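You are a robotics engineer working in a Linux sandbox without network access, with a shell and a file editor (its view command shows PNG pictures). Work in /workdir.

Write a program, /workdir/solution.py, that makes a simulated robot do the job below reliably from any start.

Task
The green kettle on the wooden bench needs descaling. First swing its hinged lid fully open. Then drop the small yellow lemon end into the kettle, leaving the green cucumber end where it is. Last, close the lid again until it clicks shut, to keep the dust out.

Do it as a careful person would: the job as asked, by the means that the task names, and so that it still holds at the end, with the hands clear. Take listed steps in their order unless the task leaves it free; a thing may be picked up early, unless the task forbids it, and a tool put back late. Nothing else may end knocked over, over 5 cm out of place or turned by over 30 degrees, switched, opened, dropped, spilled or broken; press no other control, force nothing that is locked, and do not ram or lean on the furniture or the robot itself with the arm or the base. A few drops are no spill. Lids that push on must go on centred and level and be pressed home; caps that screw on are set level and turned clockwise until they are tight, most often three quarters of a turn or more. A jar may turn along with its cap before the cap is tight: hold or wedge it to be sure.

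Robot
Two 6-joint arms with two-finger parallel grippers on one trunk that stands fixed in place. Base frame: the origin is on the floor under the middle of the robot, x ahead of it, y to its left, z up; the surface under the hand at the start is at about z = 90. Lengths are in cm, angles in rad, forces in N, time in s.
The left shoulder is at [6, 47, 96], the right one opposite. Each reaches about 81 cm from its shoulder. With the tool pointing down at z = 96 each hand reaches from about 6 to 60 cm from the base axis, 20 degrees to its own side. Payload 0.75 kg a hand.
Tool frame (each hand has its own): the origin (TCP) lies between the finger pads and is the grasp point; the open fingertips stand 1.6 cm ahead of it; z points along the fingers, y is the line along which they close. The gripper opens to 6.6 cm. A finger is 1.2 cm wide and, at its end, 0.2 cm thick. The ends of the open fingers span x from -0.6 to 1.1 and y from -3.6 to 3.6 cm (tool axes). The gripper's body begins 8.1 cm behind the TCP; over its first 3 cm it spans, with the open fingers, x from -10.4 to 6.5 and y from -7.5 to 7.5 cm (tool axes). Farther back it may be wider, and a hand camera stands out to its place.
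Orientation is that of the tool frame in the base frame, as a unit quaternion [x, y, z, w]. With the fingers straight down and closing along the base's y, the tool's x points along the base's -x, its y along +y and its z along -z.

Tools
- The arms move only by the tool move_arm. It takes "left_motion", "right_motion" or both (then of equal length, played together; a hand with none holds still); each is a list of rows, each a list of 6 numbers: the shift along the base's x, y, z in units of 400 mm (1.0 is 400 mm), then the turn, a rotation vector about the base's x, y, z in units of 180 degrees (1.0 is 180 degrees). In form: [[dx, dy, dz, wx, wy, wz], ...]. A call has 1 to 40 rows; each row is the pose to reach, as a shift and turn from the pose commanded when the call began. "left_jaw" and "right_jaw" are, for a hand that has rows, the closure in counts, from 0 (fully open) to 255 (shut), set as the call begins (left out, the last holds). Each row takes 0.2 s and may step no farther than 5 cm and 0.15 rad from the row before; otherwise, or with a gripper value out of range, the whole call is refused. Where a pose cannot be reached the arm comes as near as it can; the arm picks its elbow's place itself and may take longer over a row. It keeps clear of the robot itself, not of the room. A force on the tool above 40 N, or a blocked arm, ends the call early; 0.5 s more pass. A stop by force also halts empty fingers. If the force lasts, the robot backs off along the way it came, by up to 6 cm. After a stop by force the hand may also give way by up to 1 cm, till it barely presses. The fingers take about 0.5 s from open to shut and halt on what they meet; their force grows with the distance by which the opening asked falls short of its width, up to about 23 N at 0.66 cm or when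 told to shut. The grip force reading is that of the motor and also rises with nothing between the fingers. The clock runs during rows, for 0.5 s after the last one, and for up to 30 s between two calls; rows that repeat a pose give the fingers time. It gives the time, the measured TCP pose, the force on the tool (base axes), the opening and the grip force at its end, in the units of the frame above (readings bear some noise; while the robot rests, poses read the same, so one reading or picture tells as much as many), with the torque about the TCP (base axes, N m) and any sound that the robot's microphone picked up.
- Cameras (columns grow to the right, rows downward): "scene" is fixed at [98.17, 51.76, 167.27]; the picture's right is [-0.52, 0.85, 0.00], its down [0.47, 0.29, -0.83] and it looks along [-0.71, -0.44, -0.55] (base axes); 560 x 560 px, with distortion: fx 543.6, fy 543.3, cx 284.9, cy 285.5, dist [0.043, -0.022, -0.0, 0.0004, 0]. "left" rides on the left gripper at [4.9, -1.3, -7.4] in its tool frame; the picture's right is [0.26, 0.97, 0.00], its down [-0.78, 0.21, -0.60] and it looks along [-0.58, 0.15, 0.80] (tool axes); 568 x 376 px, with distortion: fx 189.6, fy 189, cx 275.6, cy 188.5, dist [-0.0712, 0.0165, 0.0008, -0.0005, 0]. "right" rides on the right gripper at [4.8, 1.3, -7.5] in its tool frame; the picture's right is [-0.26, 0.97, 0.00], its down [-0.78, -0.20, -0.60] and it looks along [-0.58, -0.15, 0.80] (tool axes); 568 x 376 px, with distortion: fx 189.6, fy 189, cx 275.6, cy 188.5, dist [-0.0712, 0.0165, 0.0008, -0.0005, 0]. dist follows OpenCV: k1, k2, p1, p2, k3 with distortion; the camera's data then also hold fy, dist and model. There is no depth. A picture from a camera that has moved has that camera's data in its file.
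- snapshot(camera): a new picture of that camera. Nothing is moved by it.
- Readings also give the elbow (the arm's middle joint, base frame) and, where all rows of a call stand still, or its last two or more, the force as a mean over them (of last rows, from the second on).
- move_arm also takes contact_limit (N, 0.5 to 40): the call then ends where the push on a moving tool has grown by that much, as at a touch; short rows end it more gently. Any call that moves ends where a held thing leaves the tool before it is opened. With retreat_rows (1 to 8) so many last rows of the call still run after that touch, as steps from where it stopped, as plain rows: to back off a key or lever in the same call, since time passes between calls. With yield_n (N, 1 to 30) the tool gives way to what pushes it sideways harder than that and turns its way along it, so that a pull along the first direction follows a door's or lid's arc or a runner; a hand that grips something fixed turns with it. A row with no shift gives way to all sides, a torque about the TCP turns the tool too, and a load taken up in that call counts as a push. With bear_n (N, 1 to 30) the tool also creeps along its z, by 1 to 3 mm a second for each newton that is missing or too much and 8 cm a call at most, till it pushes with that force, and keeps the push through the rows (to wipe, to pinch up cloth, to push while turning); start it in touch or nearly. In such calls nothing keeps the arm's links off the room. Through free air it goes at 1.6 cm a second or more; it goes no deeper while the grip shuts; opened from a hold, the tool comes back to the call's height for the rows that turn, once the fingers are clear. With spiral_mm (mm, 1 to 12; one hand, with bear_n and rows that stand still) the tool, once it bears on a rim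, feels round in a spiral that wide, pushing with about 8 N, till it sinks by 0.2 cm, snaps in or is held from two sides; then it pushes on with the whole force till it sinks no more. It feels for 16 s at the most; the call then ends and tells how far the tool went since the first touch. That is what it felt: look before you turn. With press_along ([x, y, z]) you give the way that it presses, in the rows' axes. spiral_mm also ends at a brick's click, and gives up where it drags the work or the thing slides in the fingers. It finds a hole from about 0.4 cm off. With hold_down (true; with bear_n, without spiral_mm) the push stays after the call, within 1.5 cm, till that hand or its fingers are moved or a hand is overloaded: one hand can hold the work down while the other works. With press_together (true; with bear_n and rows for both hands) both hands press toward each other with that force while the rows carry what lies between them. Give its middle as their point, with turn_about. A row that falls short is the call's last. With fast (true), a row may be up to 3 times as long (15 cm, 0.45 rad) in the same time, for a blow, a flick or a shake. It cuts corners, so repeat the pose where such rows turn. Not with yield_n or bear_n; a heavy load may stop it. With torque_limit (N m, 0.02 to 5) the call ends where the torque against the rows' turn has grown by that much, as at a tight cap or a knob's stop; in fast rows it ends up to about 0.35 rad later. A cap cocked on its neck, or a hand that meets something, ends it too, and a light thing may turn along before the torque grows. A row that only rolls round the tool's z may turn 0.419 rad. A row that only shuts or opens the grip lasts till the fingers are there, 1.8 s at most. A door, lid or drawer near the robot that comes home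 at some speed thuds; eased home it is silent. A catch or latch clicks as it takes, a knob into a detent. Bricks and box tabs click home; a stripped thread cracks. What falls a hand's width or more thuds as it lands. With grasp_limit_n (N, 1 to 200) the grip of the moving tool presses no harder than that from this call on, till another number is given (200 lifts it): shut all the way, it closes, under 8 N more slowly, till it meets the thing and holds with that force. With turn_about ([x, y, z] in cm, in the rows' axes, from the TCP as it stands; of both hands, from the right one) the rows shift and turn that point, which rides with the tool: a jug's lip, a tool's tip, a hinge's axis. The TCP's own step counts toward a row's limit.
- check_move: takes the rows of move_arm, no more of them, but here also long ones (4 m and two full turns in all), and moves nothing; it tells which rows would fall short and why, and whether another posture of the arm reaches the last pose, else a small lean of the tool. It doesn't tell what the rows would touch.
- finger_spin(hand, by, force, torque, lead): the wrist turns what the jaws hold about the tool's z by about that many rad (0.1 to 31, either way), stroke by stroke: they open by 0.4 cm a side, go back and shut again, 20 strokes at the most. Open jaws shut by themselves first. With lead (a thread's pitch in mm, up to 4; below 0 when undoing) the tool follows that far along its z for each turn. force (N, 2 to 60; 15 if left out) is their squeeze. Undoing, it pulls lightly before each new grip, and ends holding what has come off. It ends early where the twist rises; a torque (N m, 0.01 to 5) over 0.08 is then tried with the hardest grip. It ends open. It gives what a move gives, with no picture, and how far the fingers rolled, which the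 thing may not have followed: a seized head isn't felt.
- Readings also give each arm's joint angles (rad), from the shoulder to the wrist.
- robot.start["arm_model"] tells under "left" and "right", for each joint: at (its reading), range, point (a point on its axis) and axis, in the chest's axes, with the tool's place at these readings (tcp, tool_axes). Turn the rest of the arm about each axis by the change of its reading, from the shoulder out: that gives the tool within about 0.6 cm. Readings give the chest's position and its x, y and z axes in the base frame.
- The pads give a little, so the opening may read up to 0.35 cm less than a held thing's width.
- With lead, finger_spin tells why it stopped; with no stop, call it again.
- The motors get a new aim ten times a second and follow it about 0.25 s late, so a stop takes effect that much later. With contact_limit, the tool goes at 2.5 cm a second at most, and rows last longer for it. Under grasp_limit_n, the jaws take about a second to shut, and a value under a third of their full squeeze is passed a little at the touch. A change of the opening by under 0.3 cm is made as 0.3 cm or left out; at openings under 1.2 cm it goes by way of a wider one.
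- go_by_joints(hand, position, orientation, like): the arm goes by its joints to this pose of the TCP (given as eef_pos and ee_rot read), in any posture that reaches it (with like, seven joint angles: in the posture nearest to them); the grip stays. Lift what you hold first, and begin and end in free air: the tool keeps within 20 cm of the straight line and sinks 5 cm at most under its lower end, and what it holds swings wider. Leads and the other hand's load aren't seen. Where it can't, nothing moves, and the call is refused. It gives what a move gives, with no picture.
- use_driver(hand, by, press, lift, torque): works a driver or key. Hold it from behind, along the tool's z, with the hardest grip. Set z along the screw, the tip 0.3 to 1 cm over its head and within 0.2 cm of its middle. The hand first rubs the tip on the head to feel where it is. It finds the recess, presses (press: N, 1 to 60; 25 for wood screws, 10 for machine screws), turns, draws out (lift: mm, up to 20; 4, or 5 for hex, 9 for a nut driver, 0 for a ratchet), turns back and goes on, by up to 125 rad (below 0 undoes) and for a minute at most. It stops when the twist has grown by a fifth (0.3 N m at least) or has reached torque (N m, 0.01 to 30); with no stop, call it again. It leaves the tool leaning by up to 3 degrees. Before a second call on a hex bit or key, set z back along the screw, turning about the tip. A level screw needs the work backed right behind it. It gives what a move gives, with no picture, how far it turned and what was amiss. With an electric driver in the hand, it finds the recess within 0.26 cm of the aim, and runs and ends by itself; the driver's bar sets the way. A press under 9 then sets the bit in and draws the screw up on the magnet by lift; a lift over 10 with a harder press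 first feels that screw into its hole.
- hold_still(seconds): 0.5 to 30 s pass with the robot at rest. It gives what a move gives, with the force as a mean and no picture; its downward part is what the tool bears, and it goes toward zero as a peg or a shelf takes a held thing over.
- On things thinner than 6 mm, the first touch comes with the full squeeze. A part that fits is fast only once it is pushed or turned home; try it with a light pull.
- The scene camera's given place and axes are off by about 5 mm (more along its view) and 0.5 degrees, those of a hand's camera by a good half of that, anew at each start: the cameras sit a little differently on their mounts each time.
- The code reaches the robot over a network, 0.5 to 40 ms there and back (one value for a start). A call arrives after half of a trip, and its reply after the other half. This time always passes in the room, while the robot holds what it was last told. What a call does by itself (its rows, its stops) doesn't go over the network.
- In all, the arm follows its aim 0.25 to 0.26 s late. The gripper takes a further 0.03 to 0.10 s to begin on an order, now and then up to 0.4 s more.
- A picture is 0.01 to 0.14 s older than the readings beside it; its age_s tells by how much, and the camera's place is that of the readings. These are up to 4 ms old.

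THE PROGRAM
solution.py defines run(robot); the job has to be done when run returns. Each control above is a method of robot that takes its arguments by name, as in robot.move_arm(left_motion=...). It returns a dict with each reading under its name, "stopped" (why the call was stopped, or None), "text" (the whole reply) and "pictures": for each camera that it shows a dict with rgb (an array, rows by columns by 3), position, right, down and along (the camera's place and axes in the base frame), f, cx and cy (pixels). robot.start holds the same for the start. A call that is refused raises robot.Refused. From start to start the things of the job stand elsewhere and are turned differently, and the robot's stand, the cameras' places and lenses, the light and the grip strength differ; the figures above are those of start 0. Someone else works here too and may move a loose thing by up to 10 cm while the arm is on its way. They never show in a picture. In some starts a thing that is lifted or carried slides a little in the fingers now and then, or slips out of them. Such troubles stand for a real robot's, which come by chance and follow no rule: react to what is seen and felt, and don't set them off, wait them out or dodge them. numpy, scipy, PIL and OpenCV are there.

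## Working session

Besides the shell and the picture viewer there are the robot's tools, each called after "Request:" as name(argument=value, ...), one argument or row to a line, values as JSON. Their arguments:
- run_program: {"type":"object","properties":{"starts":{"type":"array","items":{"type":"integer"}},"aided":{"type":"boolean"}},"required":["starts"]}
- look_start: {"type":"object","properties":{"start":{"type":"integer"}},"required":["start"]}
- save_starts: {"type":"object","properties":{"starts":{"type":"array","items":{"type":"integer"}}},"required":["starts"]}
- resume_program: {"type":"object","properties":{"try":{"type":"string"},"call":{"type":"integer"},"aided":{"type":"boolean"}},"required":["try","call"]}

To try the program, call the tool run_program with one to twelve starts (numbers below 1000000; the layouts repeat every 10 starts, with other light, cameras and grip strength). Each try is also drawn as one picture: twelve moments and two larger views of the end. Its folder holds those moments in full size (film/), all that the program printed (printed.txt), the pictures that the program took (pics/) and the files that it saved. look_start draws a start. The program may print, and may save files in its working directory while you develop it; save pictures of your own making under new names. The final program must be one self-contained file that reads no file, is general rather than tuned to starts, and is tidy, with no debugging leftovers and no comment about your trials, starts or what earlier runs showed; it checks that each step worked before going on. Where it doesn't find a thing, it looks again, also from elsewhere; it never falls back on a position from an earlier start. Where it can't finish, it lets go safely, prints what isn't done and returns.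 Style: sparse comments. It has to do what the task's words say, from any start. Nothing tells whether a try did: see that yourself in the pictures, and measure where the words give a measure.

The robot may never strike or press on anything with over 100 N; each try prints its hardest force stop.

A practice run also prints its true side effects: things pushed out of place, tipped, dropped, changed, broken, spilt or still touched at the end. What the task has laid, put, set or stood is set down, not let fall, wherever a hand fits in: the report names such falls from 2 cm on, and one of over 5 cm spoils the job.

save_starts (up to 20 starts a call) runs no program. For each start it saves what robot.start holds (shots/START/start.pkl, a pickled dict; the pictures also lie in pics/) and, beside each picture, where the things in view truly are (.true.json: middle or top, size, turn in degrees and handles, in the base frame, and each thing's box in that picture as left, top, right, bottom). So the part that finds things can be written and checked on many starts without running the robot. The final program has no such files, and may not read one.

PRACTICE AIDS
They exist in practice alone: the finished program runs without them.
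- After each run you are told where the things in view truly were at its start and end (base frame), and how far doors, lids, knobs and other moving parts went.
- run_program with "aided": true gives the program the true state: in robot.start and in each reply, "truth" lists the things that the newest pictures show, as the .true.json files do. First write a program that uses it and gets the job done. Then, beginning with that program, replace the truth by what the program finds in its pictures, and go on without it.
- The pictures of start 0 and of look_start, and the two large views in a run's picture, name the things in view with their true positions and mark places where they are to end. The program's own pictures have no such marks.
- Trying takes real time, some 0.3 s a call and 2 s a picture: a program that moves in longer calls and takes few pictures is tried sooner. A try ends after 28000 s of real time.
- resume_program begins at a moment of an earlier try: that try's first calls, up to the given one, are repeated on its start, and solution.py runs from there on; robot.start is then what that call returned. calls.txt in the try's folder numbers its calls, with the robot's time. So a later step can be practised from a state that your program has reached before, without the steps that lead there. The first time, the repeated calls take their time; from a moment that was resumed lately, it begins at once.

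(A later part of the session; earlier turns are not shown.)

```bash
cd /workdir; cat src/f_job.py
```

```text
# ---------------------------------------------------------------- where the hands go

# Points on the gripper (fingers, rail, camera, and the housing opposite the camera), in the tool's frame.
GRIPPER = np.array([(x, side * y, z) for side in (-1, 1) for x, y, z in
                    [(0, 2.9, 1.6), (1.4, 4.2, -1.5), (-1.4, 4.2, -1.5), (2.7, 5.8, -5.5), (-2.7, 5.8, -5.5)]
                    + [(x, y, z) for z in (-8.1, -11) for x, y in
                       [(2.5, 7.5), (-2.5, 7.5), (2.5, 4), (-2.5, 4), (6.5, 3), (-6.5, 2.2), (-10.4, 2.2)]]])
# Balls (x, y, z, radius) that cover the kettle with its open lid, spout, switch and handle.
KETTLE_BALLS = np.array([(0, 0, z, wall(z)) for z in range(1, 16, 2)]
                        + [(*p, 1.2) for p in ring(4.9, 18.3, np.arange(0, 6.28, 0.4))]
                        + [(-6.3, 0, 18, 1.8), (5.5, -9.5, 2, 3)]
                        + [(5.3, y, z, 1.8) for y in (-4, -2, 0, 2, 4) for z in (21.5, 24, 26.5, 29)]
                        + [(x, 0, z, 1.2) for x, z in HANDLE])
EASY_STRETCH = 58.2
FIRM_PITCH = 9
LEMON_GRIP, SLIDING_GRIP, FULL_GRIP = 12, 10, 200
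PAD = np.array([0.45, 0, 1.2])  # the middle of the fingertips' pads
# Forward, up and round (degrees) for each attempt at the lemon end; pads short of its middle squeeze it out.
NUDGES = [(0.35, 0, 0), (0.7, -0.1, 30), (-0.1, -0.1, -30), (0.35, -0.3, 50), (0.35, 0.2, -50)]


def gap(T, balls):
    return (np.linalg.norm(apply(T, GRIPPER)[:, None] - balls[:, :3], axis=2) - balls[:, 3]).min()


def beside(arm, position, pitch, heading=76):
    """A camera-up pose in the kettle's frame, pointing in from the arm's own side."""
    return tool(position, -heading * arm.side, pitch, camera_up=True)


def lookout(arm, away=18):
    return back(beside(arm, [-1.5, 0, 25], 18), away)


def knob_grip(arm, pitch):
    """The knob lies 1 cm into the jaws, and the wedge-shaped fingers just touch the lid's edge."""
    return back(beside(arm, KNOB + UP * (0.55 - 0.1 * pitch), pitch, 101), -1)


def lid_fork(arm, angle, out=0.0):
    """The jaws lie either side of the lid's edge; the hand rolls less than the lid, to spare the wrist."""
    position = apply(lid_pose(angle), [-2.3, arm.side * (4 + out), 19.5])
    roll = np.interp(angle, [26, FULLY_OPEN], [-57, -8])
    return pose(position, turn([0, np.radians(roll), 0])) @ beside(arm, [0, 0, 0], 0, 90)


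def pads_at(point, heading, pitch):
    return tool(point, heading, pitch) @ pose(-PAD)


def lemon_grasp(arm, lemon, K, cucumbers, best_swing):
    """The way to take the lemon end that keeps the gripper clear of the kettle and the cucumber end."""
    def grasp(swing, pitch):
        return pads_at(lemon + 0.56 * UP, arm.bearing(lemon) + swing, pitch)

    def merit(choice):
        T = grasp(*choice)
        way = [back(T, away) for away in (0, 3, 7, 14)] + [shifted(T, 4 * UP)]
        room = 2 * min(3, *(gap(np.linalg.inv(K) @ P, KETTLE_BALLS) for P in way))
        room += sum(min(2, *(gap(P, np.array([[*(c + 0.6 * UP), 1.5]])) for P in way)) for c in cucumbers)
        return room - 0.02 * (abs(choice[0] - best_swing) + abs(choice[1] - 65)) - max(0, arm.stretch(T) - 57)

    return grasp(*max(itertools.product(range(-60, 61, 10), (50, 55, 60, 65, 72)), key=merit))


def drop_pose(arm, K):
    point = apply(K, [-1.8, 0.7 * arm.side, RIM_HEIGHT + 2])
    poses = [pads_at(point, arm.bearing(point), pitch) for pitch in (45, 40, 35, 30, 25, 20)]
    return next((T for T in poses if arm.stretch(T) < 56), poses[-1])


def short_of(T, away, rise):
    return shifted(T, rise * UP - away * unit(T[:3, 2] * [1, 1, 0]))


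def holds_knob(arm):
    return 1.2 < arm.opening < 2.5


def holds_lemon(arm):
    return 0.8 < arm.opening < 3.5


# ---------------------------------------------------------------- the job

class Job:
    def __init__(self, robot):
        self.rig = Rig(robot)
        self.arms = self.rig.arms
        self.kettle = {}  # its pose as each camera has it
        self.lid = SHUT
        self.view = None
        self.lemon, self.cucumbers, self.lookalikes = None, [], []
        self.holding_force, self.flattest, self.misses = 23, 2, 0
        self.carried = None  # the arm that holds the lemon end, and where it took it
        self.dropped_in = False

    def other(self, arm):
        return self.arms[arm is self.arms[0]]

    def lid_hand(self):
        """The arm that reaches the open lid best; one whose wrist is set for it already is preferred."""
        return min(self.arms, key=lambda arm: arm.stretch(
            self.kettle[arm.name] @ lid_pose(FULLY_OPEN) @ knob_grip(arm, 5)) - 0.3 * (arm.posture == FLIPPED))

    def withdraw(self, arm):
        """Back the hand off if it is near the kettle or the bench."""
        if arm.pose[2, 3] < BENCH + 15:
            arm.travel(shifted(back(arm.pose, 6), 10 * UP), within=2)
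        away = np.linalg.norm((arm.pose - self.kettle[arm.name])[:2, 3]) if self.kettle else np.inf
        if away < 15:
            arm.travel(short_of(arm.pose, 20 - away, 3), within=2)

    def let_go(self):
        with contextlib.suppress(Failed, self.rig.robot.Refused):
            self.put_lemon_back()
        for arm in self.arms:
            with contextlib.suppress(Failed, self.rig.robot.Refused):
                if arm.opening < 0.5:
                    arm.move(shifted(arm.pose, 3 * UP), step=1.5)
                else:
                    arm.jaws(WIDE)
                self.withdraw(arm)

    # ---- looking

    def survey(self):
        """Pictures of the bench from more and more places."""
        for camera in (self.rig, *self.arms):
            yield camera.look()
        for heading in (40, 15, 60):
            for arm in self.arms:
                self.withdraw(arm)
                reach = 32 * turn(-arm.side * np.radians(heading) * UP)[:, 0]
                arm.change_posture(tool([*(arm.shoulder + reach)[:2], BENCH + 32], -arm.side * heading, 70), PLAIN)
                yield arm.look()
            yield self.rig.look()

    def views_round_kettle(self):
        yield self.rig.look()
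        for arm in self.arms:
            self.approach(arm, lookout(arm))
            yield self.view

    def lid_states(self):
        return self.lid, AJAR if self.lid == FULLY_OPEN else FULLY_OPEN

    def find_kettle(self):
        for view in self.survey():
            K, match, lid = search_kettle(view, self.lid_states())
            dbg('search', view.name, lid, match)
            if match > (0.5 if view.name == "scene" else 0.56):
                self.kettle, self.lid = dict.fromkeys(("scene", "left", "right"), standing(K, view.eye)), lid
                return
        raise Failed("the kettle was not found")

    def sight_kettle(self, arm, near):
        """Measure the kettle with this hand's camera; returns how far its top is from where it was expected."""
        view, expected = arm.look(), self.kettle[arm.name]
        if near:
            K, match, lid = track_kettle(view, expected, [self.lid], 16)
        else:
            K, match, lid = follow_turn(view, track_kettle(view, expected, self.lid_states(), 36), self.lid_states())
        shift = np.linalg.norm(apply(K - expected, RIM_HEIGHT * UP))
        dbg('see', arm.name, lid, apply(K, 19 * UP), np.degrees(Rotation.from_matrix(K[:3, :3]).as_rotvec()), 'off', apply(K - expected, 19 * UP), f'{match:.2f}/{match:.2f}')
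        keep(view, K, lid)
        if match < (0.4 if near else 0.5) or shift > (3 if near else 6):
            self.find_kettle()
            return np.inf
        self.kettle[arm.name], self.lid, self.view = K, lid, view
        return shift

    def approach(self, arm, *stations, posture=None, near=False):
        """Step through poses in the kettle's frame, measuring the kettle anew at each; start over if it moved."""
        posture = posture or (FLIPPED if arm.posture == FLIPPED else SIDEWAYS)
        for _ in range(4):
            for i, station in enumerate(stations):
                goal = self.kettle[arm.name] @ station
                if arm.posture != posture:
                    self.withdraw(arm)
                    arm.change_posture(goal, posture)
                if arm.opening < WIDE - 0.3 or not arm.is_at(goal, 2):
                    with contextlib.suppress(Failed):
                        arm.travel(goal, opening=WIDE, within=1.5)
                if self.sight_kettle(arm, near or i > 0) == np.inf:
                    break
            else:
                return self.kettle[arm.name]
        raise Failed("the kettle could not be measured")

    def lid_is_open(self, arm):
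        self.approach(arm, lookout(arm))
        return self.lid == FULLY_OPEN

    def find_lemon(self, views):
        for view in views:
            for place in find_ends(view, self.kettle[view.name], yellow=True):
                if sum(np.linalg.norm(place - other) < 2.5 for other in self.lookalikes) < 2:
                    self.lemon = place
                    return True
        return False

    def sight_lemon(self, arm, near):
        """Measure the lemon end with this hand's camera; returns how far it is from where it was expected."""
        view, K = arm.look(), self.kettle[arm.name]
        self.cucumbers = find_ends(view, K, yellow=False) or self.cucumbers
        shifts = [place - self.lemon for place in find_ends(view, K, yellow=True, any_hue=near)]
        dbg('lemon', near, bool(shifts), self.lemon, shifts, self.cucumbers)
        shift = min(shifts, key=np.linalg.norm, default=None)
        if shift is None or np.linalg.norm(shift) > (2 if near else 5):
            return None
        self.lemon = self.lemon + shift
        return shift

    # ---- opening the lid

    def bear_down(self, arm, rest):
        while arm.push(rest, -self.holding_force * UP) and self.holding_force > 12:
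            self.holding_force -= 6
        arm.adrift = False

    def hold_kettle(self, arm):
        """Bear down on the spout, for the catch is stronger than the kettle is heavy; returns the hand's pose."""
        rest = self.approach(arm, lookout(arm), lookout(arm, 5)) @ beside(arm, [-6.5, 0, 20], 20)
        arm.travel(shifted(rest, 3.5 * UP), opening=0, grasp_limit_n=FULL_GRIP, within=0.6)
        arm.move(rest, step=1.5, free=False)
        self.bear_down(arm, rest)
        dbg('holder', apply(np.linalg.inv(self.kettle[arm.name]), arm.pose[:3, 3]))
        return rest

    def take_knob(self, arm):
        before, aim = self.kettle[arm.name], knob_grip(arm, 5)
        K = self.approach(arm, shifted(back(aim, 12), 6 * UP), shifted(back(aim, 3.5), 3.5 * UP),
                          posture=FLIPPED, near=True)
        if np.linalg.norm(apply(K - before, KNOB)) > 2.5:
            return False
        grip = K @ knob_grip(arm, FIRM_PITCH)
        arm.travel(shifted(grip, 2.2 * UP), opening=3.8, within=0.4, step=2)
        arm.move(shifted(grip, -0.6 * UP), step=1, free=False)
        arm.jaws(0, grasp_limit_n=FULL_GRIP)
        dbg('knob', apply(np.linalg.inv(grip), arm.pose[:3, 3]), arm.opening)
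        return holds_knob(arm)

    def swing_open(self, hand, holder, rest):
        K, held = self.kettle[hand.name], hand.pose
        grip = np.linalg.inv(K) @ held

        def angle():
            now, shut = apply(np.linalg.inv(K), hand.pose[:3, 3]) - HINGE, grip[:3, 3] - HINGE
            return np.degrees(np.arctan2(now[2], -now[0]) - np.arctan2(shut[2], -shut[0]))

        def keep_holding():
            if holder.adrift:  # a stop of either arm also ends the other's push
                self.bear_down(holder, rest)

        def swing(end, step=1.2, **options):
            keep_holding()
            way = [K @ lid_pose(a) @ grip for a in np.linspace(angle(), end, int(abs(end - angle()) / 6) + 2)[1:]]
            return hand.move(*way, step=step, free=False, **options)

        for force in range(10, 38, 2):
            keep_holding()
            hand.push(held, force * K[:3, 2])
            dbg('pull', force, round(angle(), 1), hand.opening)
            if angle() > 2.5 and holds_knob(hand):
                swing(14)
            if angle() > 9 or not holds_knob(hand):
                break
        else:
            hand.move(held, step=1, free=False)
            return

        # With the catch open, a lighter grip lets the hand tilt flatter, which shortens its reach to the open lid.
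        grips = [grip @ np.linalg.inv(knob_grip(hand, FIRM_PITCH)) @ knob_grip(hand, pitch)
                 for pitch in range(FIRM_PITCH, self.flattest - 1, -1)]
        grip = next((G for G in grips if hand.stretch(K @ lid_pose(FULLY_OPEN) @ G) < EASY_STRETCH), grips[-1])
        dbg('ease to', FIRM_PITCH - [G is grip for G in grips].index(True))
        if grip is not grips[0] and holds_knob(hand):
            swing(19, step=0.5, opening=0, grasp_limit_n=SLIDING_GRIP)
        for end in (40, 65, FULLY_OPEN - 3, FULLY_OPEN, FULLY_OPEN + 3, FULLY_OPEN + 6, FULLY_OPEN + 9):
            before, opening = angle(), hand.opening
            if not holds_knob(hand):
                return
            stopped = swing(end, step=1.2 if end < 70 else 0.7, opening=0, grasp_limit_n=FULL_GRIP)
            dbg('swing', end, round(angle(), 1), hand.stretch(hand.pose), hand.opening)
            truth()
            stalled = stopped or angle() - before < 1.6 or hand.opening < opening - 0.04
            if end > FULLY_OPEN and angle() > FULLY_OPEN - 4 and stalled:
                break
        if not stopped:  # makes the soft arm spring away from the lid when it lets go
            hand.move(hand.pose @ pose([0.5, 0, -0.3]), step=0.5, free=False)

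    def release_knob(self, arm):
        arm.jaws(WIDE)
        clear = arm.pose @ pose([0.6, 0, -2.5])
        arm.travel(clear, back(clear, 9), step=1, within=2)

    def open_lid(self):
        for _ in range(4):
            hand = self.lid_hand()
            self.approach(hand, lookout(hand), posture=FLIPPED)
            if self.lid_is_open(self.other(hand)):
                return
            if self.lid_hand() is not hand:
                hand = self.lid_hand()
                self.approach(hand, lookout(hand), posture=FLIPPED)
            holder = self.other(hand)
            rest = self.hold_kettle(holder)
            if holder.is_at(rest, 1.5):
                if self.take_knob(hand) and holder.is_at(rest, 1.5):
                    self.swing_open(hand, holder, rest)
                self.release_knob(hand)
            holder.travel(shifted(holder.pose, 3.5 * UP), step=1.5)
            self.withdraw(holder)
            if self.lid_is_open(hand):
                return
        raise Failed("the lid would not stay open")

    # ---- the lemon end

    def round_kettle(self, arm, goal):
        K = np.linalg.inv(self.kettle[arm.name])
        if min(gap(K @ T, KETTLE_BALLS) for T in between(arm.pose, goal, 2, 0.1)) > 1.5:
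            return [goal]
        return [shifted(T, 10 * unit((arm.shoulder - T[:3, 3]) * [1, 1, 0])) for T in (arm.pose, goal)] + [goal]

    def line_up(self, arm):
        """Close in on the lemon end, looking anew at each step; returns the grasp, or None if the end isn't there."""
        K, (forward, up, swing) = self.kettle[arm.name], NUDGES[self.misses % len(NUDGES)]
        grasp = lemon_grasp(arm, self.lemon, K, self.cucumbers, swing)
        arm.travel(*self.round_kettle(arm, back(grasp, 15)), opening=WIDE)
        if self.sight_lemon(arm, near=False) is None:
            self.lookalikes.append(self.lemon)
            return None
        grasp = lemon_grasp(arm, self.lemon, K, self.cucumbers, swing)
        for away in (8, 3.5):
            arm.travel(*self.round_kettle(arm, back(grasp, away)))
            shift = self.sight_lemon(arm, near=True)
            if shift is None:
                return None
            grasp = shifted(grasp, shift)
        return short_of(grasp, -forward, up)

    def take_lemon(self, arm):
        grasp = self.line_up(arm)
        if grasp is None:
            return False
        arm.travel(back(grasp, 2.2), opening=5.4, within=0.4, step=1.5)
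        arm.move(grasp, step=1, free=False)
        arm.jaws(0, grasp_limit_n=LEMON_GRIP)
        dbg('grasp', apply(np.linalg.inv(grasp), arm.pose[:3, 3]), arm.opening)
        keep(arm.look(), self.kettle[arm.name], FULLY_OPEN)
        if holds_lemon(arm):
            self.carried = arm, grasp
            arm.move(shifted(grasp, 4 * UP), step=1.5, free=False)
            view = arm.look()
            dbg('in hand', yellow_at(view, apply(arm.pose, PAD)))
            if holds_lemon(arm) and yellow_at(view, apply(arm.pose, PAD)) > 0.15:
                return True
            self.put_lemon_back()
        arm.jaws(5.4)
        return False

    def put_lemon_back(self):
        if self.carried and holds_lemon(self.carried[0]):
            arm, grasp = self.carried
            arm.travel(*self.round_kettle(arm, shifted(grasp, 4 * UP)), shifted(grasp, 0.2 * UP), step=2)
            arm.jaws(5.4)
        self.carried = None

    def drop_lemon(self, arm, watcher):
        """Carry the lemon end to the kettle and let go of it over the opening, or else put it back."""
        K = self.kettle[arm.name]
        drop = drop_pose(arm, K)

        def carry(*way):
            for _ in range(4):
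                if holds_lemon(arm) and not arm.is_at(way[-1], 1) and not arm.move(*way, step=2):
                    way = way[-1:]

        carry(*self.round_kettle(arm, short_of(drop, 9, 1.5)))
        if holds_lemon(arm) and (self.sight_kettle(watcher, near=False) > 1.5 or self.lid != FULLY_OPEN):
            self.put_lemon_back()
            return
        carry(shifted(drop, 1.5 * UP))
        carry(drop)
        truth()
        self.dropped_in = np.linalg.norm(apply(np.linalg.inv(K) @ arm.pose, PAD)[:2]) < 3.5
        if not self.dropped_in:
            self.put_lemon_back()
        arm.jaws(4.4)
        self.carried = None
        if arm.pose[2, 3] > BENCH + RIM_HEIGHT:
            arm.move(shifted(arm.pose, 2.5 * UP), step=2)

    def lemon_inside(self):
        arm = self.lid_hand()
        K = self.approach(arm, lookout(arm))
        if self.lid != FULLY_OPEN:
            return False
        over = K @ beside(arm, [-1.8, -4 * arm.side, 29.5], 25)
        arm.travel(back(over, 10), over, within=1.5)
        view = arm.look()
        dbg('inside', disc_on_floor(view, K))
        keep(view, K, FULLY_OPEN)
        arm.travel(back(over, 10), K @ lookout(arm), within=2)
        return disc_on_floor(view, K) > 0.08

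    def put_lemon_in(self):
        for _ in range(10):
            # Part of the kettle's floor lies in shadow, so what left the hand over it may be there unseen.
            if self.dropped_in and (self.lemon_inside() or not self.find_lemon(self.views_round_kettle())):
                return
            if not self.dropped_in and not self.find_lemon(self.survey()):
                if self.lemon_inside():
                    return
                raise Failed("the lemon end was not found")
            self.dropped_in = False
            arm = min(self.arms, key=lambda a: np.linalg.norm(a.shoulder - self.lemon))
            watcher = self.other(arm)
            if not self.lid_is_open(watcher):
                self.open_lid()
                continue
            K = self.kettle[arm.name]
            self.approach(arm, np.linalg.inv(K) @ short_of(drop_pose(arm, K), 14, 3), posture=PLAIN)
            if self.take_lemon(arm):
                self.drop_lemon(arm, watcher)
            else:
                self.misses += 1
            self.withdraw(arm)
        raise Failed("the lemon end did not get into the kettle")

    # ---- closing the lid

    def lower_lid(self, arm):
        K = self.approach(arm, lookout(arm), lid_fork(arm, FULLY_OPEN, out=8))
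        arm.travel(K @ lid_fork(arm, FULLY_OPEN - 2), step=1.5, within=0.6)
        arm.jaws(3.2)
        truth()
        arm.move(*[K @ lid_fork(arm, angle) for angle in np.linspace(74, 26, 9)], step=1.2, free=False)
        truth()
        arm.move(K @ lid_fork(arm, 23, out=2), step=0.5, free=False)
        truth()
        arm.move(K @ lid_fork(arm, 22, out=4), step=0.5, free=False)
        truth()
        arm.travel(K @ lid_fork(arm, 30, out=10), within=2)
        self.lid = AJAR

    def press_lid(self, arm):
        rest = self.approach(arm, lookout(arm), lookout(arm, 5)) @ beside(arm, KNOB + 1.1 * UP, 20)
        dbg('ajar angle', lid_angle(self.view, self.kettle[arm.name]))
        arm.jaws(0, grasp_limit_n=FULL_GRIP)
        arm.travel(shifted(rest, 2.5 * UP), within=0.5)
        arm.move(rest, step=1, free=False)
        for force in range(4, 37, 4):
            clicked = self.clicked()
            if arm.push(rest, -force * UP) or clicked:
                break
        dbg('press', force)
        truth()
        arm.travel(shifted(rest, 3 * UP), step=1.5)
        self.lid = SHUT

    def clicked(self):
        return any("click" in line for line in self.rig.heard)

    def close_lid(self):
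        self.rig.heard.clear()
        arm = self.lid_hand()
        for _ in range(4):
            if self.lid_is_open(arm):
                self.lower_lid(arm)
            if self.lid_is_open(arm):
                continue
            self.press_lid(arm)
            K = self.approach(arm, lookout(arm, 6), near=True)
            angle = lid_angle(self.view, K)
            dbg('final angle', angle)
            self.withdraw(arm)
            if self.clicked() and angle < AJAR - 0.5:
                return
        raise Failed("the lid did not click shut")


def run(robot):
    job = Job(robot)
    steps = [("open the lid", job.open_lid), ("put the lemon end in", job.put_lemon_in),
             ("close the lid", job.close_lid)]
    for _ in range(2):
        try:
            job.find_kettle()
            while steps:
                steps[0][1]()
                steps.pop(0)
            return
        except (Failed, robot.Refused) as problem:
            reason = str(problem)
            dbg('FAILED', reason)
            job.let_go()
    print(f"Not done: {', '.join(name for name, _ in steps)} ({reason})")
```

```bash
cd /workdir; cat src/x_cycle.py; cat src/build.sh; cat dev/cyc.py; ls runs/036*; sed -n 1,80p runs/036*/trace.txt | cut -c1-200
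```

```text
PLAN = [(0, 2), (0, 5), (0, 2), (0, 5), (0, 7), (1, 2), (1, 5)]
def _run(robot):
    job = Job(robot); job.find_kettle()
    for h, flat in PLAN:
        hand = job.arms[h]; holder = job.other(hand); job.flattest = flat
        job.lid_hand = lambda: hand
        job.approach(hand, lookout(hand), posture=FLIPPED)
        job.lid_is_open(holder)
        rest = job.hold_kettle(holder)
        if job.take_knob(hand): job.swing_open(hand, holder, rest)
        job.release_knob(hand)
        holder.travel(shifted(holder.pose, 3.5 * UP), step=1.5); job.withdraw(holder)
        ok = job.lid_is_open(hand); dbg('RESULT', hand.name, flat, ok)
        if ok: job.close_lid()
cd /workdir/src; cat a_geo.py b_cam.py c_kettle.py d_lemon.py e_arm.py f_job.py z_debug.py > ../solution.py
import sys,re
for run in sys.argv[1:]:
    print(run); out=[]
    for l in open(run+'/trace.txt'):
        w=l.split()
        if l.startswith('  * knob'): out=[l[9:].strip().ljust(26)]
        elif l.startswith('  * ease'): out.append('p'+w[-1])
        elif l.startswith('  * swing'): out.append(w[3]+'/'+w[-1]); st=w[4][:4]
        elif 'stopped' in l: out.append('STOP' if 'force' in l else 'LEFT' if 'left the' in l else 'stop?')
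        elif l.startswith('  * steeper'): out.append('steeper')
        elif l.startswith('  * RESULT'): print('  ',*w[2:],*out,'stretch',st)
calls.txt
film
film.png
kept.pkl
pics
printed.txt
solution.py
trace.txt
  * mount [ 0.   -0.16 -0.8 ]
  * mount [-0.24 -0.24  0.16]
#1 snap scene lid -0.0; lem [29.3, 16.5, 90.9] 112.0; ket [49.4, -1.0, 99.8] 0.0
  * search scene 0.0 0.5167699308928735
#2 go_b l [ 47.61  55.4  122.78] F [-3.  0.  3.] op 6.59  
#3 go_b l [ 55.6   43.37 132.31] F [-0. -2.  0.] op 6.59  
#4 go_b l [ 47.7   27.46 120.53] F [-1. -0.  5.] op 6.59  
#5 go_b l [ 40.9   16.94 120.25] F [-2.  0.  3.] op 6.59  
#6 snap left lid -0.0; lem [29.3, 16.5, 90.9] 112.0; ket [49.4, -1.0, 99.8] 0.0
  * see left 0.0 [ 44.32  -1.32 109.13] [-0.51  1.89 -1.97] off [-1.93 -1.44  0.13] 0.64/0.64
#7 go_b r [ 37.03 -29.9  115.69] F [ 0. -1.  7.] op 6.59  
#8 go_b r [ 40.58 -16.66 120.33] F [ 2. -2.  6.] op 6.59  
#9 snap right lid -0.0; lem [29.3, 16.5, 90.9] 112.0; ket [49.4, -1.0, 99.8] 0.0
  * see right 0.0 [ 46.82  -1.05 110.28] [ 1.17 -1.93 -0.18] off [ 0.57 -1.17  1.28] 0.65/0.65
#10 snap right lid -0.0; lem [29.3, 16.5, 90.9] 112.0; ket [49.4, -1.0, 99.8] 0.0
  * see right 0.0 [ 46.81  -1.07 110.26] [ 1.22 -2.02 -0.14] off [-0.01 -0.02 -0.02] 0.65/0.65
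#11 move r [ 43.99  -5.71 117.42] F [-11. -10.  -5.] op 6.59  
#12 snap right lid -0.0; lem [29.3, 16.5, 90.9] 112.0; ket [49.4, -1.0, 99.8] 0.0
  * see right 0.0 [ 46.78  -1.35 109.94] [ 0.77 -1.41  0.5 ] off [-0.03 -0.28 -0.32] 0.52/0.52
#13 move r [ 40.29  -1.26 113.91] F [-1. -4.  3.] op 0.0  
#14 move r [ 40.19  -1.42 110.73] F [1. 1. 6.] op 0.0  
#15 move r [ 40.24  -1.43 110.56] F [ 1. -2. 26.] op 0.0  
  * holder [-6.52 -0.01 19.78]
#16 move l [ 45.73   9.53 119.08] F [-20.   8.  -6.] op 6.59  
#17 snap left lid -0.0; lem [29.3, 16.5, 90.9] 112.0; ket [49.4, -1.0, 99.8] 0.0
  * see left 0.0 [ 44.65  -0.69 109.45] [-0.23  1.3  -2.1 ] off [0.33 0.63 0.32] 0.62/0.62
#18 move l [ 44.06   1.62 116.13] F [-17.  12.  -4.] op 6.59  
#19 snap left lid -0.0; lem [29.3, 16.5, 90.9] 112.0; ket [49.4, -1.0, 99.8] 0.0
  * see left 0.0 [ 45.08  -0.66 109.53] [ 0.98  1.4  -1.86] off [0.43 0.03 0.08] 0.39/0.39
#20 snap scene lid -0.0; lem [29.3, 16.5, 90.9] 112.0; ket [49.4, -1.0, 99.8] 0.0
  * search scene 0.0 0.5830391776968282
#21 move l [ 47.33  10.72 118.51] F [ 1. -2. -8.] op 6.59  
#22 snap left lid -0.0; lem [29.3, 16.5, 90.9] 112.0; ket [49.4, -1.0, 99.8] 0.0
  * see left 0.0 [ 44.59  -0.67 109.52] [-0.41  1.07 -1.46] off [-1.65 -0.78  0.52] 0.64/0.64
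#23 move l [ 43.8    1.86 116.59] F [-16.  12.  -4.] op 6.59  
#24 snap left lid -0.0; lem [29.3, 16.5, 90.9] 112.0; ket [49.4, -1.0, 99.8] 0.0
  * see left 0.0 [ 44.55  -1.17 108.83] [-3.04 -2.77 -0.99] off [-0.04 -0.5  -0.69] 0.45/0.45
#25 move l [ 43.06  -1.95 113.05] F [-12.  11.  -3.] op 3.8  
#26 move l [ 43.04  -2.02 113.35] F [ 5. -3. -5.] op 3.8  
#27 move l [ 43.02  -1.92 112.6 ] F [14. -6. 19.] op 3.78  
#28 move l [ 43.42  -1.78 112.84] F [ 6. -6. 16.] op 1.72  
  * knob [ 1.32 -0.54 -0.44] 1.72
#29 move l [ 43.4   -1.79 112.87] F [ 1. -2. -1.] op 1.72  
  * pull 10 0.2 1.72
#30 move l [ 43.4   -1.79 112.89] F [-13.   8.  -8.] op 1.72  
  * pull 12 0.3 1.72
#31 move l [ 43.4   -1.81 112.91] F [-12.   8.  -9.] op 1.72  
  * pull 14 0.4 1.72
#32 move l [ 43.4   -1.82 112.93] F [-1. -1. -8.] op 1.72  
  * pull 16 0.6 1.72
#33 move l [ 43.51  -1.76 113.33] F [-10.   4. -11.] op 1.74  
  * pull 18 3.6 1.74
#34 move l [ 44.46  -1.96 114.44] F [-18.   8.  -3.] op 1.74  
  * ease to 2
#35 move l [ 45.08  -1.64 115.57] F [-18.  13.  -4.] op 1.68  
#36 move l [ 47.43  -1.66 117.45] F [-22.  15.  -4.] op 1.6  
  * swing 40 40.3 56.110885881781854 1.6
#37 snap scene lid 36.7; lem [29.3, 16.5, 90.9] 112.0; ket [49.4, -1.0, 99.8] 0.0
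#38 move l [ 50.72  -1.64 118.37] F [-23.  15.  -3.] op 1.57  
  * swing 65 64.4 57.869428520204636 1.57
#39 snap scene lid 59.8; lem [29.3, 16.5, 90.9] 112.0; ket [49.4, -1.0, 99.8] 0.0
#40 move l [ 52.58  -1.69 118.29] F [-5.  4.  4.] op 1.55  
  * swing 79.0 77.0 58.71577412240095 1.55
#41 snap scene lid 72.1; lem [29.3, 16.5, 90.9] 112.0; ket [49.4, -1.0, 99.8] 0.0
#42 move l [ 53.02  -1.66 118.23] F [ 6. -4. 10.] op 1.55  
  * swing 82.0 80.0 58.70194934852556 1.55
#43 snap scene lid 75.0; lem [29.3, 16.5, 90.9] 112.0; ket [49.4, -1.0, 99.8] 0.0
#44 move l [ 53.25  -1.66 118.16] F [-22.  11.  -0.] op 1.55  
  * swing 85.0 81.6 58.853142764106174 1.55
#45 snap scene lid 76.8; lem [29.3, 16.5, 90.9] 112.0; ket [49.4, -1.0, 99.8] 0.0
#46 move l [ 53.74  -1.66 118.03] F [-15.   8.   2.] op 1.53  
  * swing 88.0 85.0 59.06817153310522 1.53
#47 snap scene lid 79.9; lem [29.3, 16.5, 90.9] 112.0; ket [49.4, -1.0, 99.8] 0.0
#48 move l [ 54.08  -1.68 117.91] F [-24.  15.   2.] op 1.53  
  * swing 91.0 87.4 59.18114683273621 1.53
#49 snap scene lid 82.0; lem [29.3, 16.5, 90.9] 112.0; ket [49.4, -0.9, 99.8] 0.0
#50 move l [ 54.06  -1.69 117.91] F [-29.  16.  -4.] op 1.53  
#51 move l [ 54.06  -1.71 117.91] F [ 6. -3.  2.] op 6.59  
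#52 move l [ 55.38   9.22 114.39] F [ 26. -12.  -1.] op 6.59  
#53 move r [ 40.32  -1.39 113.61] F [-1.  2. -8.] op 0.0  
```

```bash
cd /workdir; cat src/e_arm.py; sed -n 1,60p src/c_kettle.py
```

```text
# ---------------------------------------------------------------- the arms

# Joint angles near each posture. FLIPPED has the camera on top and leaves room to roll with the lid.
PLAIN = (0.5, 0, 0, 1.5, 0, 1.2, 0)
SIDEWAYS = (0.5, 0.3, 0, 1.3, 1.5, 1.0, 1.55)
FLIPPED = (0.5, 0.3, 0, 1.3, -1.5, -1.0, -1.7)
JOINT_STIFFNESS = 100.0 * np.array([165, 235, np.inf, 350, 55, 75, 50])
# How far each joint's aim has to lead it while it turns backwards and forwards.
JOINT_LEAD = 0.001 * np.array([[-2, -32, 0, -15, -5, -8, -6], [3, -3, 0, 3, 5, 6, 6]])
JOINT_LIMIT = 2.99
STRAIGHT_ELBOW = 0.3
WRIST = np.array([0, 0, -20.0])
WIDE = 6.6


def between(A, B, step, turn_step):
    shift, w = B[:3, 3] - A[:3, 3], turn_between(A, B)
    count = int(max(np.linalg.norm(shift) / step, np.linalg.norm(w) / turn_step)) + 1
    return [pose(A[:3, 3] + shift * i / count, turn(w * i / count) @ A[:3, :3]) for i in range(1, count + 1)]


def back(T, by):
    return T @ pose([0, 0, -by])


def distance(A, B):
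    return np.linalg.norm(A[:3, 3] - B[:3, 3])


class Rig:
    """The robot, its latest readings and what it has heard."""

    def __init__(self, robot):
        self.robot, self.readings, self.heard = robot, dict(robot.start), []
        self.arms = [Arm(self, name) for name in ("left", "right")]

    def call(self, control, **arguments):
        reply = getattr(self.robot, control)(**arguments)
        self.readings.update(reply)
        self.heard += [line for line in reply["text"].splitlines() if line.startswith("heard")]
        if reply.get("stopped"):
            for arm in self.arms:
                arm.aim, arm.adrift = arm.pose, True
        return reply

    def picture(self, camera):
        return self.call("snapshot", camera=camera)["pictures"][camera]

    def look(self):
        return View("scene", self.picture("scene"))


class Arm:
    def __init__(self, rig, name):
        self.rig, self.name, self.side = rig, name, 1 if name == "left" else -1
        model = rig.readings["arm_model"][name]
        self.links = list(zip(*(np.array(model[key], float) for key in ("at", "axis", "point"))))
        self.tip = pose(model["tcp"], Rotation.from_matrix(np.array(model["tool_axes"]).T).as_matrix())
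        self.chest = pose(rig.readings["chest position"], np.array(rig.readings["chest axes"]).T)
        self.shoulder = apply(self.chest, model["point"][1])
        self.aim, self.adrift, self.posture, self.lead = self.pose, False, PLAIN, JOINT_LEAD.copy()
        self.mount_error = mount_error(View(name, rig.readings["pictures"][name]), self.pose)
        dbg('mount', self.mount_error)

    def reading(self, key):
        return np.array(self.rig.readings[f"{self.name}_{key}"], float)

    @property
    def pose(self):
        return pose(self.reading("eef_pos"), Rotation.from_quat(self.reading("ee_rot")).as_matrix())

    @property
    def opening(self):
        return float(self.reading("opening"))

    def look(self):
        return View(self.name, self.rig.picture(self.name), self.pose[:3, :3] @ self.mount_error)

    def is_at(self, T, within):
        return distance(self.pose, T) < within and np.linalg.norm(turn_between(self.pose, T)) < 0.25

    def stretch(self, T):
        return np.linalg.norm(apply(T, WRIST) - self.shoulder)

    def bearing(self, point):
        return np.degrees(np.arctan2(point[1] - self.shoulder[1], point[0] - self.shoulder[0]))

    def forward(self, joints):
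        """Tool pose and Jacobian (shift rows, then turn rows) at these joint angles."""
        T, axes, points = self.chest, [], []
        for angle, (at, axis, point) in zip(joints, self.links):
            axes.append(T[:3, :3] @ axis)
            points.append(apply(T, point))
            T = T @ pose(point, turn(axis * (angle - at))) @ pose(-point)
        T = T @ self.tip
        return T, np.vstack([np.cross(axes, T[:3, 3] - np.array(points)).T, np.array(axes).T])

    def inverse(self, goal, near=None):
        joints = self.reading("joint angles") if near is None else np.array(near, float)
        weight = np.array([1, 1, 1, 20, 20, 20])
        for _ in range(40):
            T, J = self.forward(joints)
            J = J * weight[:, None]
            miss = weight * np.r_[goal[:3, 3] - T[:3, 3], turn_between(T, goal)]
            step = J.T @ np.linalg.solve(J @ J.T + np.eye(6), miss)
            joints = joints + step * min(1, 0.3 / (np.abs(step).max() + 1e-9))
            joints[3] = max(joints[3], STRAIGHT_ELBOW)
            if np.abs(step).max() < 1e-4:
                break
        return joints

    def send(self, aims, pause=2, opening=None, **options):
        """Play these aims; returns why the robot stopped early, or None."""
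        rows = [self.aim]
        for aim in aims:
            rows += between(rows[-1], aim, 4.5, 0.14)
        rows = rows[1:] + rows[-1:] * pause
        if opening is not None:
            options[f"{self.name}_jaw"] = int(np.clip(255 * (1 - opening / WIDE), 0, 255))
        for first in range(0, len(rows), 40):
            part = rows[first:first + 40]
            motion = [np.r_[(T[:3, 3] - self.aim[:3, 3]) / 40, turn_between(self.aim, T) / np.pi].tolist()
                      for T in part]
            self.aim = part[-1]
            stopped = self.rig.call("move_arm", **{f"{self.name}_motion": motion}, **options)["stopped"]
            if stopped:
                return stopped
        return None

    def move(self, *goals, step=3.0, free=True, **options):
        """Go through the goals on straight lines, leading each joint by its friction lag."""
        joints = self.inverse(self.pose)
        lead = np.clip(self.inverse(self.aim) - joints, *self.lead)
        path, aims, run = [self.pose], [], np.zeros(7)
        for goal in goals:
            path += between(path[-1], goal, step, 0.04 * step)
        for T in path[1:]:
            change = self.inverse(T, joints) - joints
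            joints = joints + change
            run = np.where(run * change > 0, run + change, change)
            lead = np.where(run > 0.002, self.lead[1], np.where(run < -0.002, self.lead[0], lead))
            aims.append(self.forward(np.clip(joints + lead, -JOINT_LIMIT, JOINT_LIMIT))[0])
        stopped = self.send(aims, **options)
        if free and not stopped:
            self.learn(run)
        return stopped

    def learn(self, run):
        """Update the leads from a move through free air; after a stop, the robot's own aim is unknown and set anew."""
        lag = self.inverse(self.aim) - self.inverse(self.pose)
        if self.adrift or np.abs(lag - np.clip(lag, *JOINT_LEAD)).max() > 0.035:
            dbg('resync', self.adrift, 1000 * lag)
            with contextlib.suppress(self.rig.robot.Refused):
                self.go_by_joints(self.inverse(self.pose))
            return
        for lead, usual, turned in zip(self.lead, JOINT_LEAD, (run < -0.03, run > 0.03)):
            lead[turned] += 0.5 * (np.clip(lag, usual - 0.015, usual + 0.015) - lead)[turned]
        self.lead.sort(axis=0)

    def travel(self, *goals, within=1.0, **options):
        """Move through free air, going on after a stop and correcting what is left over."""
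        corrections = 0
        for _ in range(8):
            if self.move(*goals, **options):
                options["step"] = 0.8
                while len(goals) > 1 and distance(self.pose, goals[1]) < distance(*goals[:2]) + 0.5:
                    goals = goals[1:]
                continue
            goals, corrections = goals[-1:], corrections + 1
            if self.is_at(goals[0], within) or corrections == 3:
                break
        if not self.is_at(goals[-1], within + 2):
            raise Failed(f"the {self.name} hand did not get to its place")

    def push(self, T, force):
        """Aim so that the soft joints push with this force while the tool is held at T."""
        joints = self.inverse(T)
        strain = self.forward(joints)[1][:3].T @ force / JOINT_STIFFNESS
        aim = self.forward(joints + strain)[0]
        return self.send(between(self.aim, aim, 1.5, 0.05), pause=1)

    def jaws(self, opening, **options):
        return self.send([], pause=5, opening=opening, **options)

    def go_by_joints(self, joints):
        T = self.forward(joints)[0]
        if not self.rig.call("go_by_joints", hand=self.name, position=T[:3, 3].tolist(), like=joints.tolist(),
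                             orientation=Rotation.from_matrix(T[:3, :3]).as_quat().tolist())["stopped"]:
            self.aim, self.adrift = T, False

    def change_posture(self, goal, posture):
        """Go to goal in joint space; the wrist is flipped with the arm turned away from the middle."""
        start, end = self.reading("joint angles"), self.inverse(goal, posture)
        way = [start, end]
        if start[5] * end[5] < 0:
            way[1:1] = [np.r_[min(joints[0], 0.1), joints[1:]] for joints in way]
        for a, b in zip(way, way[1:]):
            for joints in np.linspace(a, b, int(np.ceil(np.abs(b - a).max() / 1.1)) + 1)[1:]:
                self.go_by_joints(joints)
        self.posture = posture


# ---------------------------------------------------------------- the kettle

# The kettle's frame: origin under the body's axis, x towards the handle, z up.
HINGE = np.array([6.1, 0, 19.9])
KNOB = np.array([-1.3, 0, 22.15])
RIM_HEIGHT = 19.06
SHUT, AJAR, FULLY_OPEN = 0.0, 2.9, 82.0  # lid angles; at AJAR it rests on its catch
ANY, DARK, LIGHT, GREEN = range(4)
HANDLE = np.array([(7.2, 17.5), (8.3, 17.65), (9.3, 17.75), (10.45, 17.55), (11.4, 16.9), (12.05, 15.95)]
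                  + [(12.3 + 0.049 * i, 14.8 - 0.99 * i) for i in range(9)]
                  + [(12.45, 5.7), (11.8, 4.75), (10.85, 4.1), (9.7, 3.9), (8.6, 3.55)])


def lid_pose(angle):
    return pose(HINGE, turn([0, np.radians(angle), 0])) @ pose(-HINGE)


def wall(z):
    return 7.85 - 0.1 * z


def spout(bearing):
    return np.exp(-(np.abs(np.pi - np.abs(bearing)) / 0.29) ** 1.72)


def ring(radius, z, bearing, x=0.0):
    return np.c_[x + radius * np.cos(bearing), radius * np.sin(bearing), z + 0 * bearing]


def in_kettle(points, angle):
    x, y, z = np.moveaxis(points, -1, 0)
    bulge = 2.15 * spout(np.arctan2(y, x)) * np.clip((z - 15.5) / 4, 0, 1) ** 2
    inside = (z > 0) & (z < RIM_HEIGHT + 0.15) & (np.hypot(x, y) < wall(z) + bulge - 0.06)
    x, y, z = np.moveaxis(apply(np.linalg.inv(lid_pose(angle)), points), -1, 0)
    r = np.hypot(x, y)
    inside |= (r < 5.82) & (x > -4.24) & (z > 19.18) & (z < 20.43 - 0.7 * (r / 5.5) ** 2)
    return inside | (np.hypot(x - KNOB[0], y) < 1) & (np.abs(z - KNOB[2]) < 0.3)


def kettle_edges(eye, angle):
    """Edges seen from eye: points, outward normals, kinds of contrast, and which belong to the lid."""
    parts = []

    def add(points, thickness, outward, kind, lid=False, backed=None):
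        outward = np.asarray(outward, float)
        if lid:
            points, outward = apply(lid_pose(angle), points), outward @ lid_pose(angle)[:3, :3].T
        normal = unit(np.cross(np.gradient(points, axis=0), points - eye))
        normal *= np.sign((normal * outward).sum(1, keepdims=True) + 1e-12)
        points = points + thickness * normal
        sight = unit(eye - points)[:, None] * np.arange(0.5, 22, 0.35)[None, :, None]
        near = (points + 0.1 * normal)[:, None]
        seen = ~in_kettle(near + sight, angle).any(1)
        if backed is not None:
            seen &= in_kettle(near - sight, angle).any(1) == backed
        parts.append((points[seen], normal[seen], np.full(seen.sum(), kind), np.full(seen.sum(), lid)))

    shut = angle < 30
    facing = np.arctan2(eye[1], eye[0])
    half = np.arccos(np.clip(wall(eye[2]) / np.hypot(*eye[:2]), -0.9, 0.9))
```

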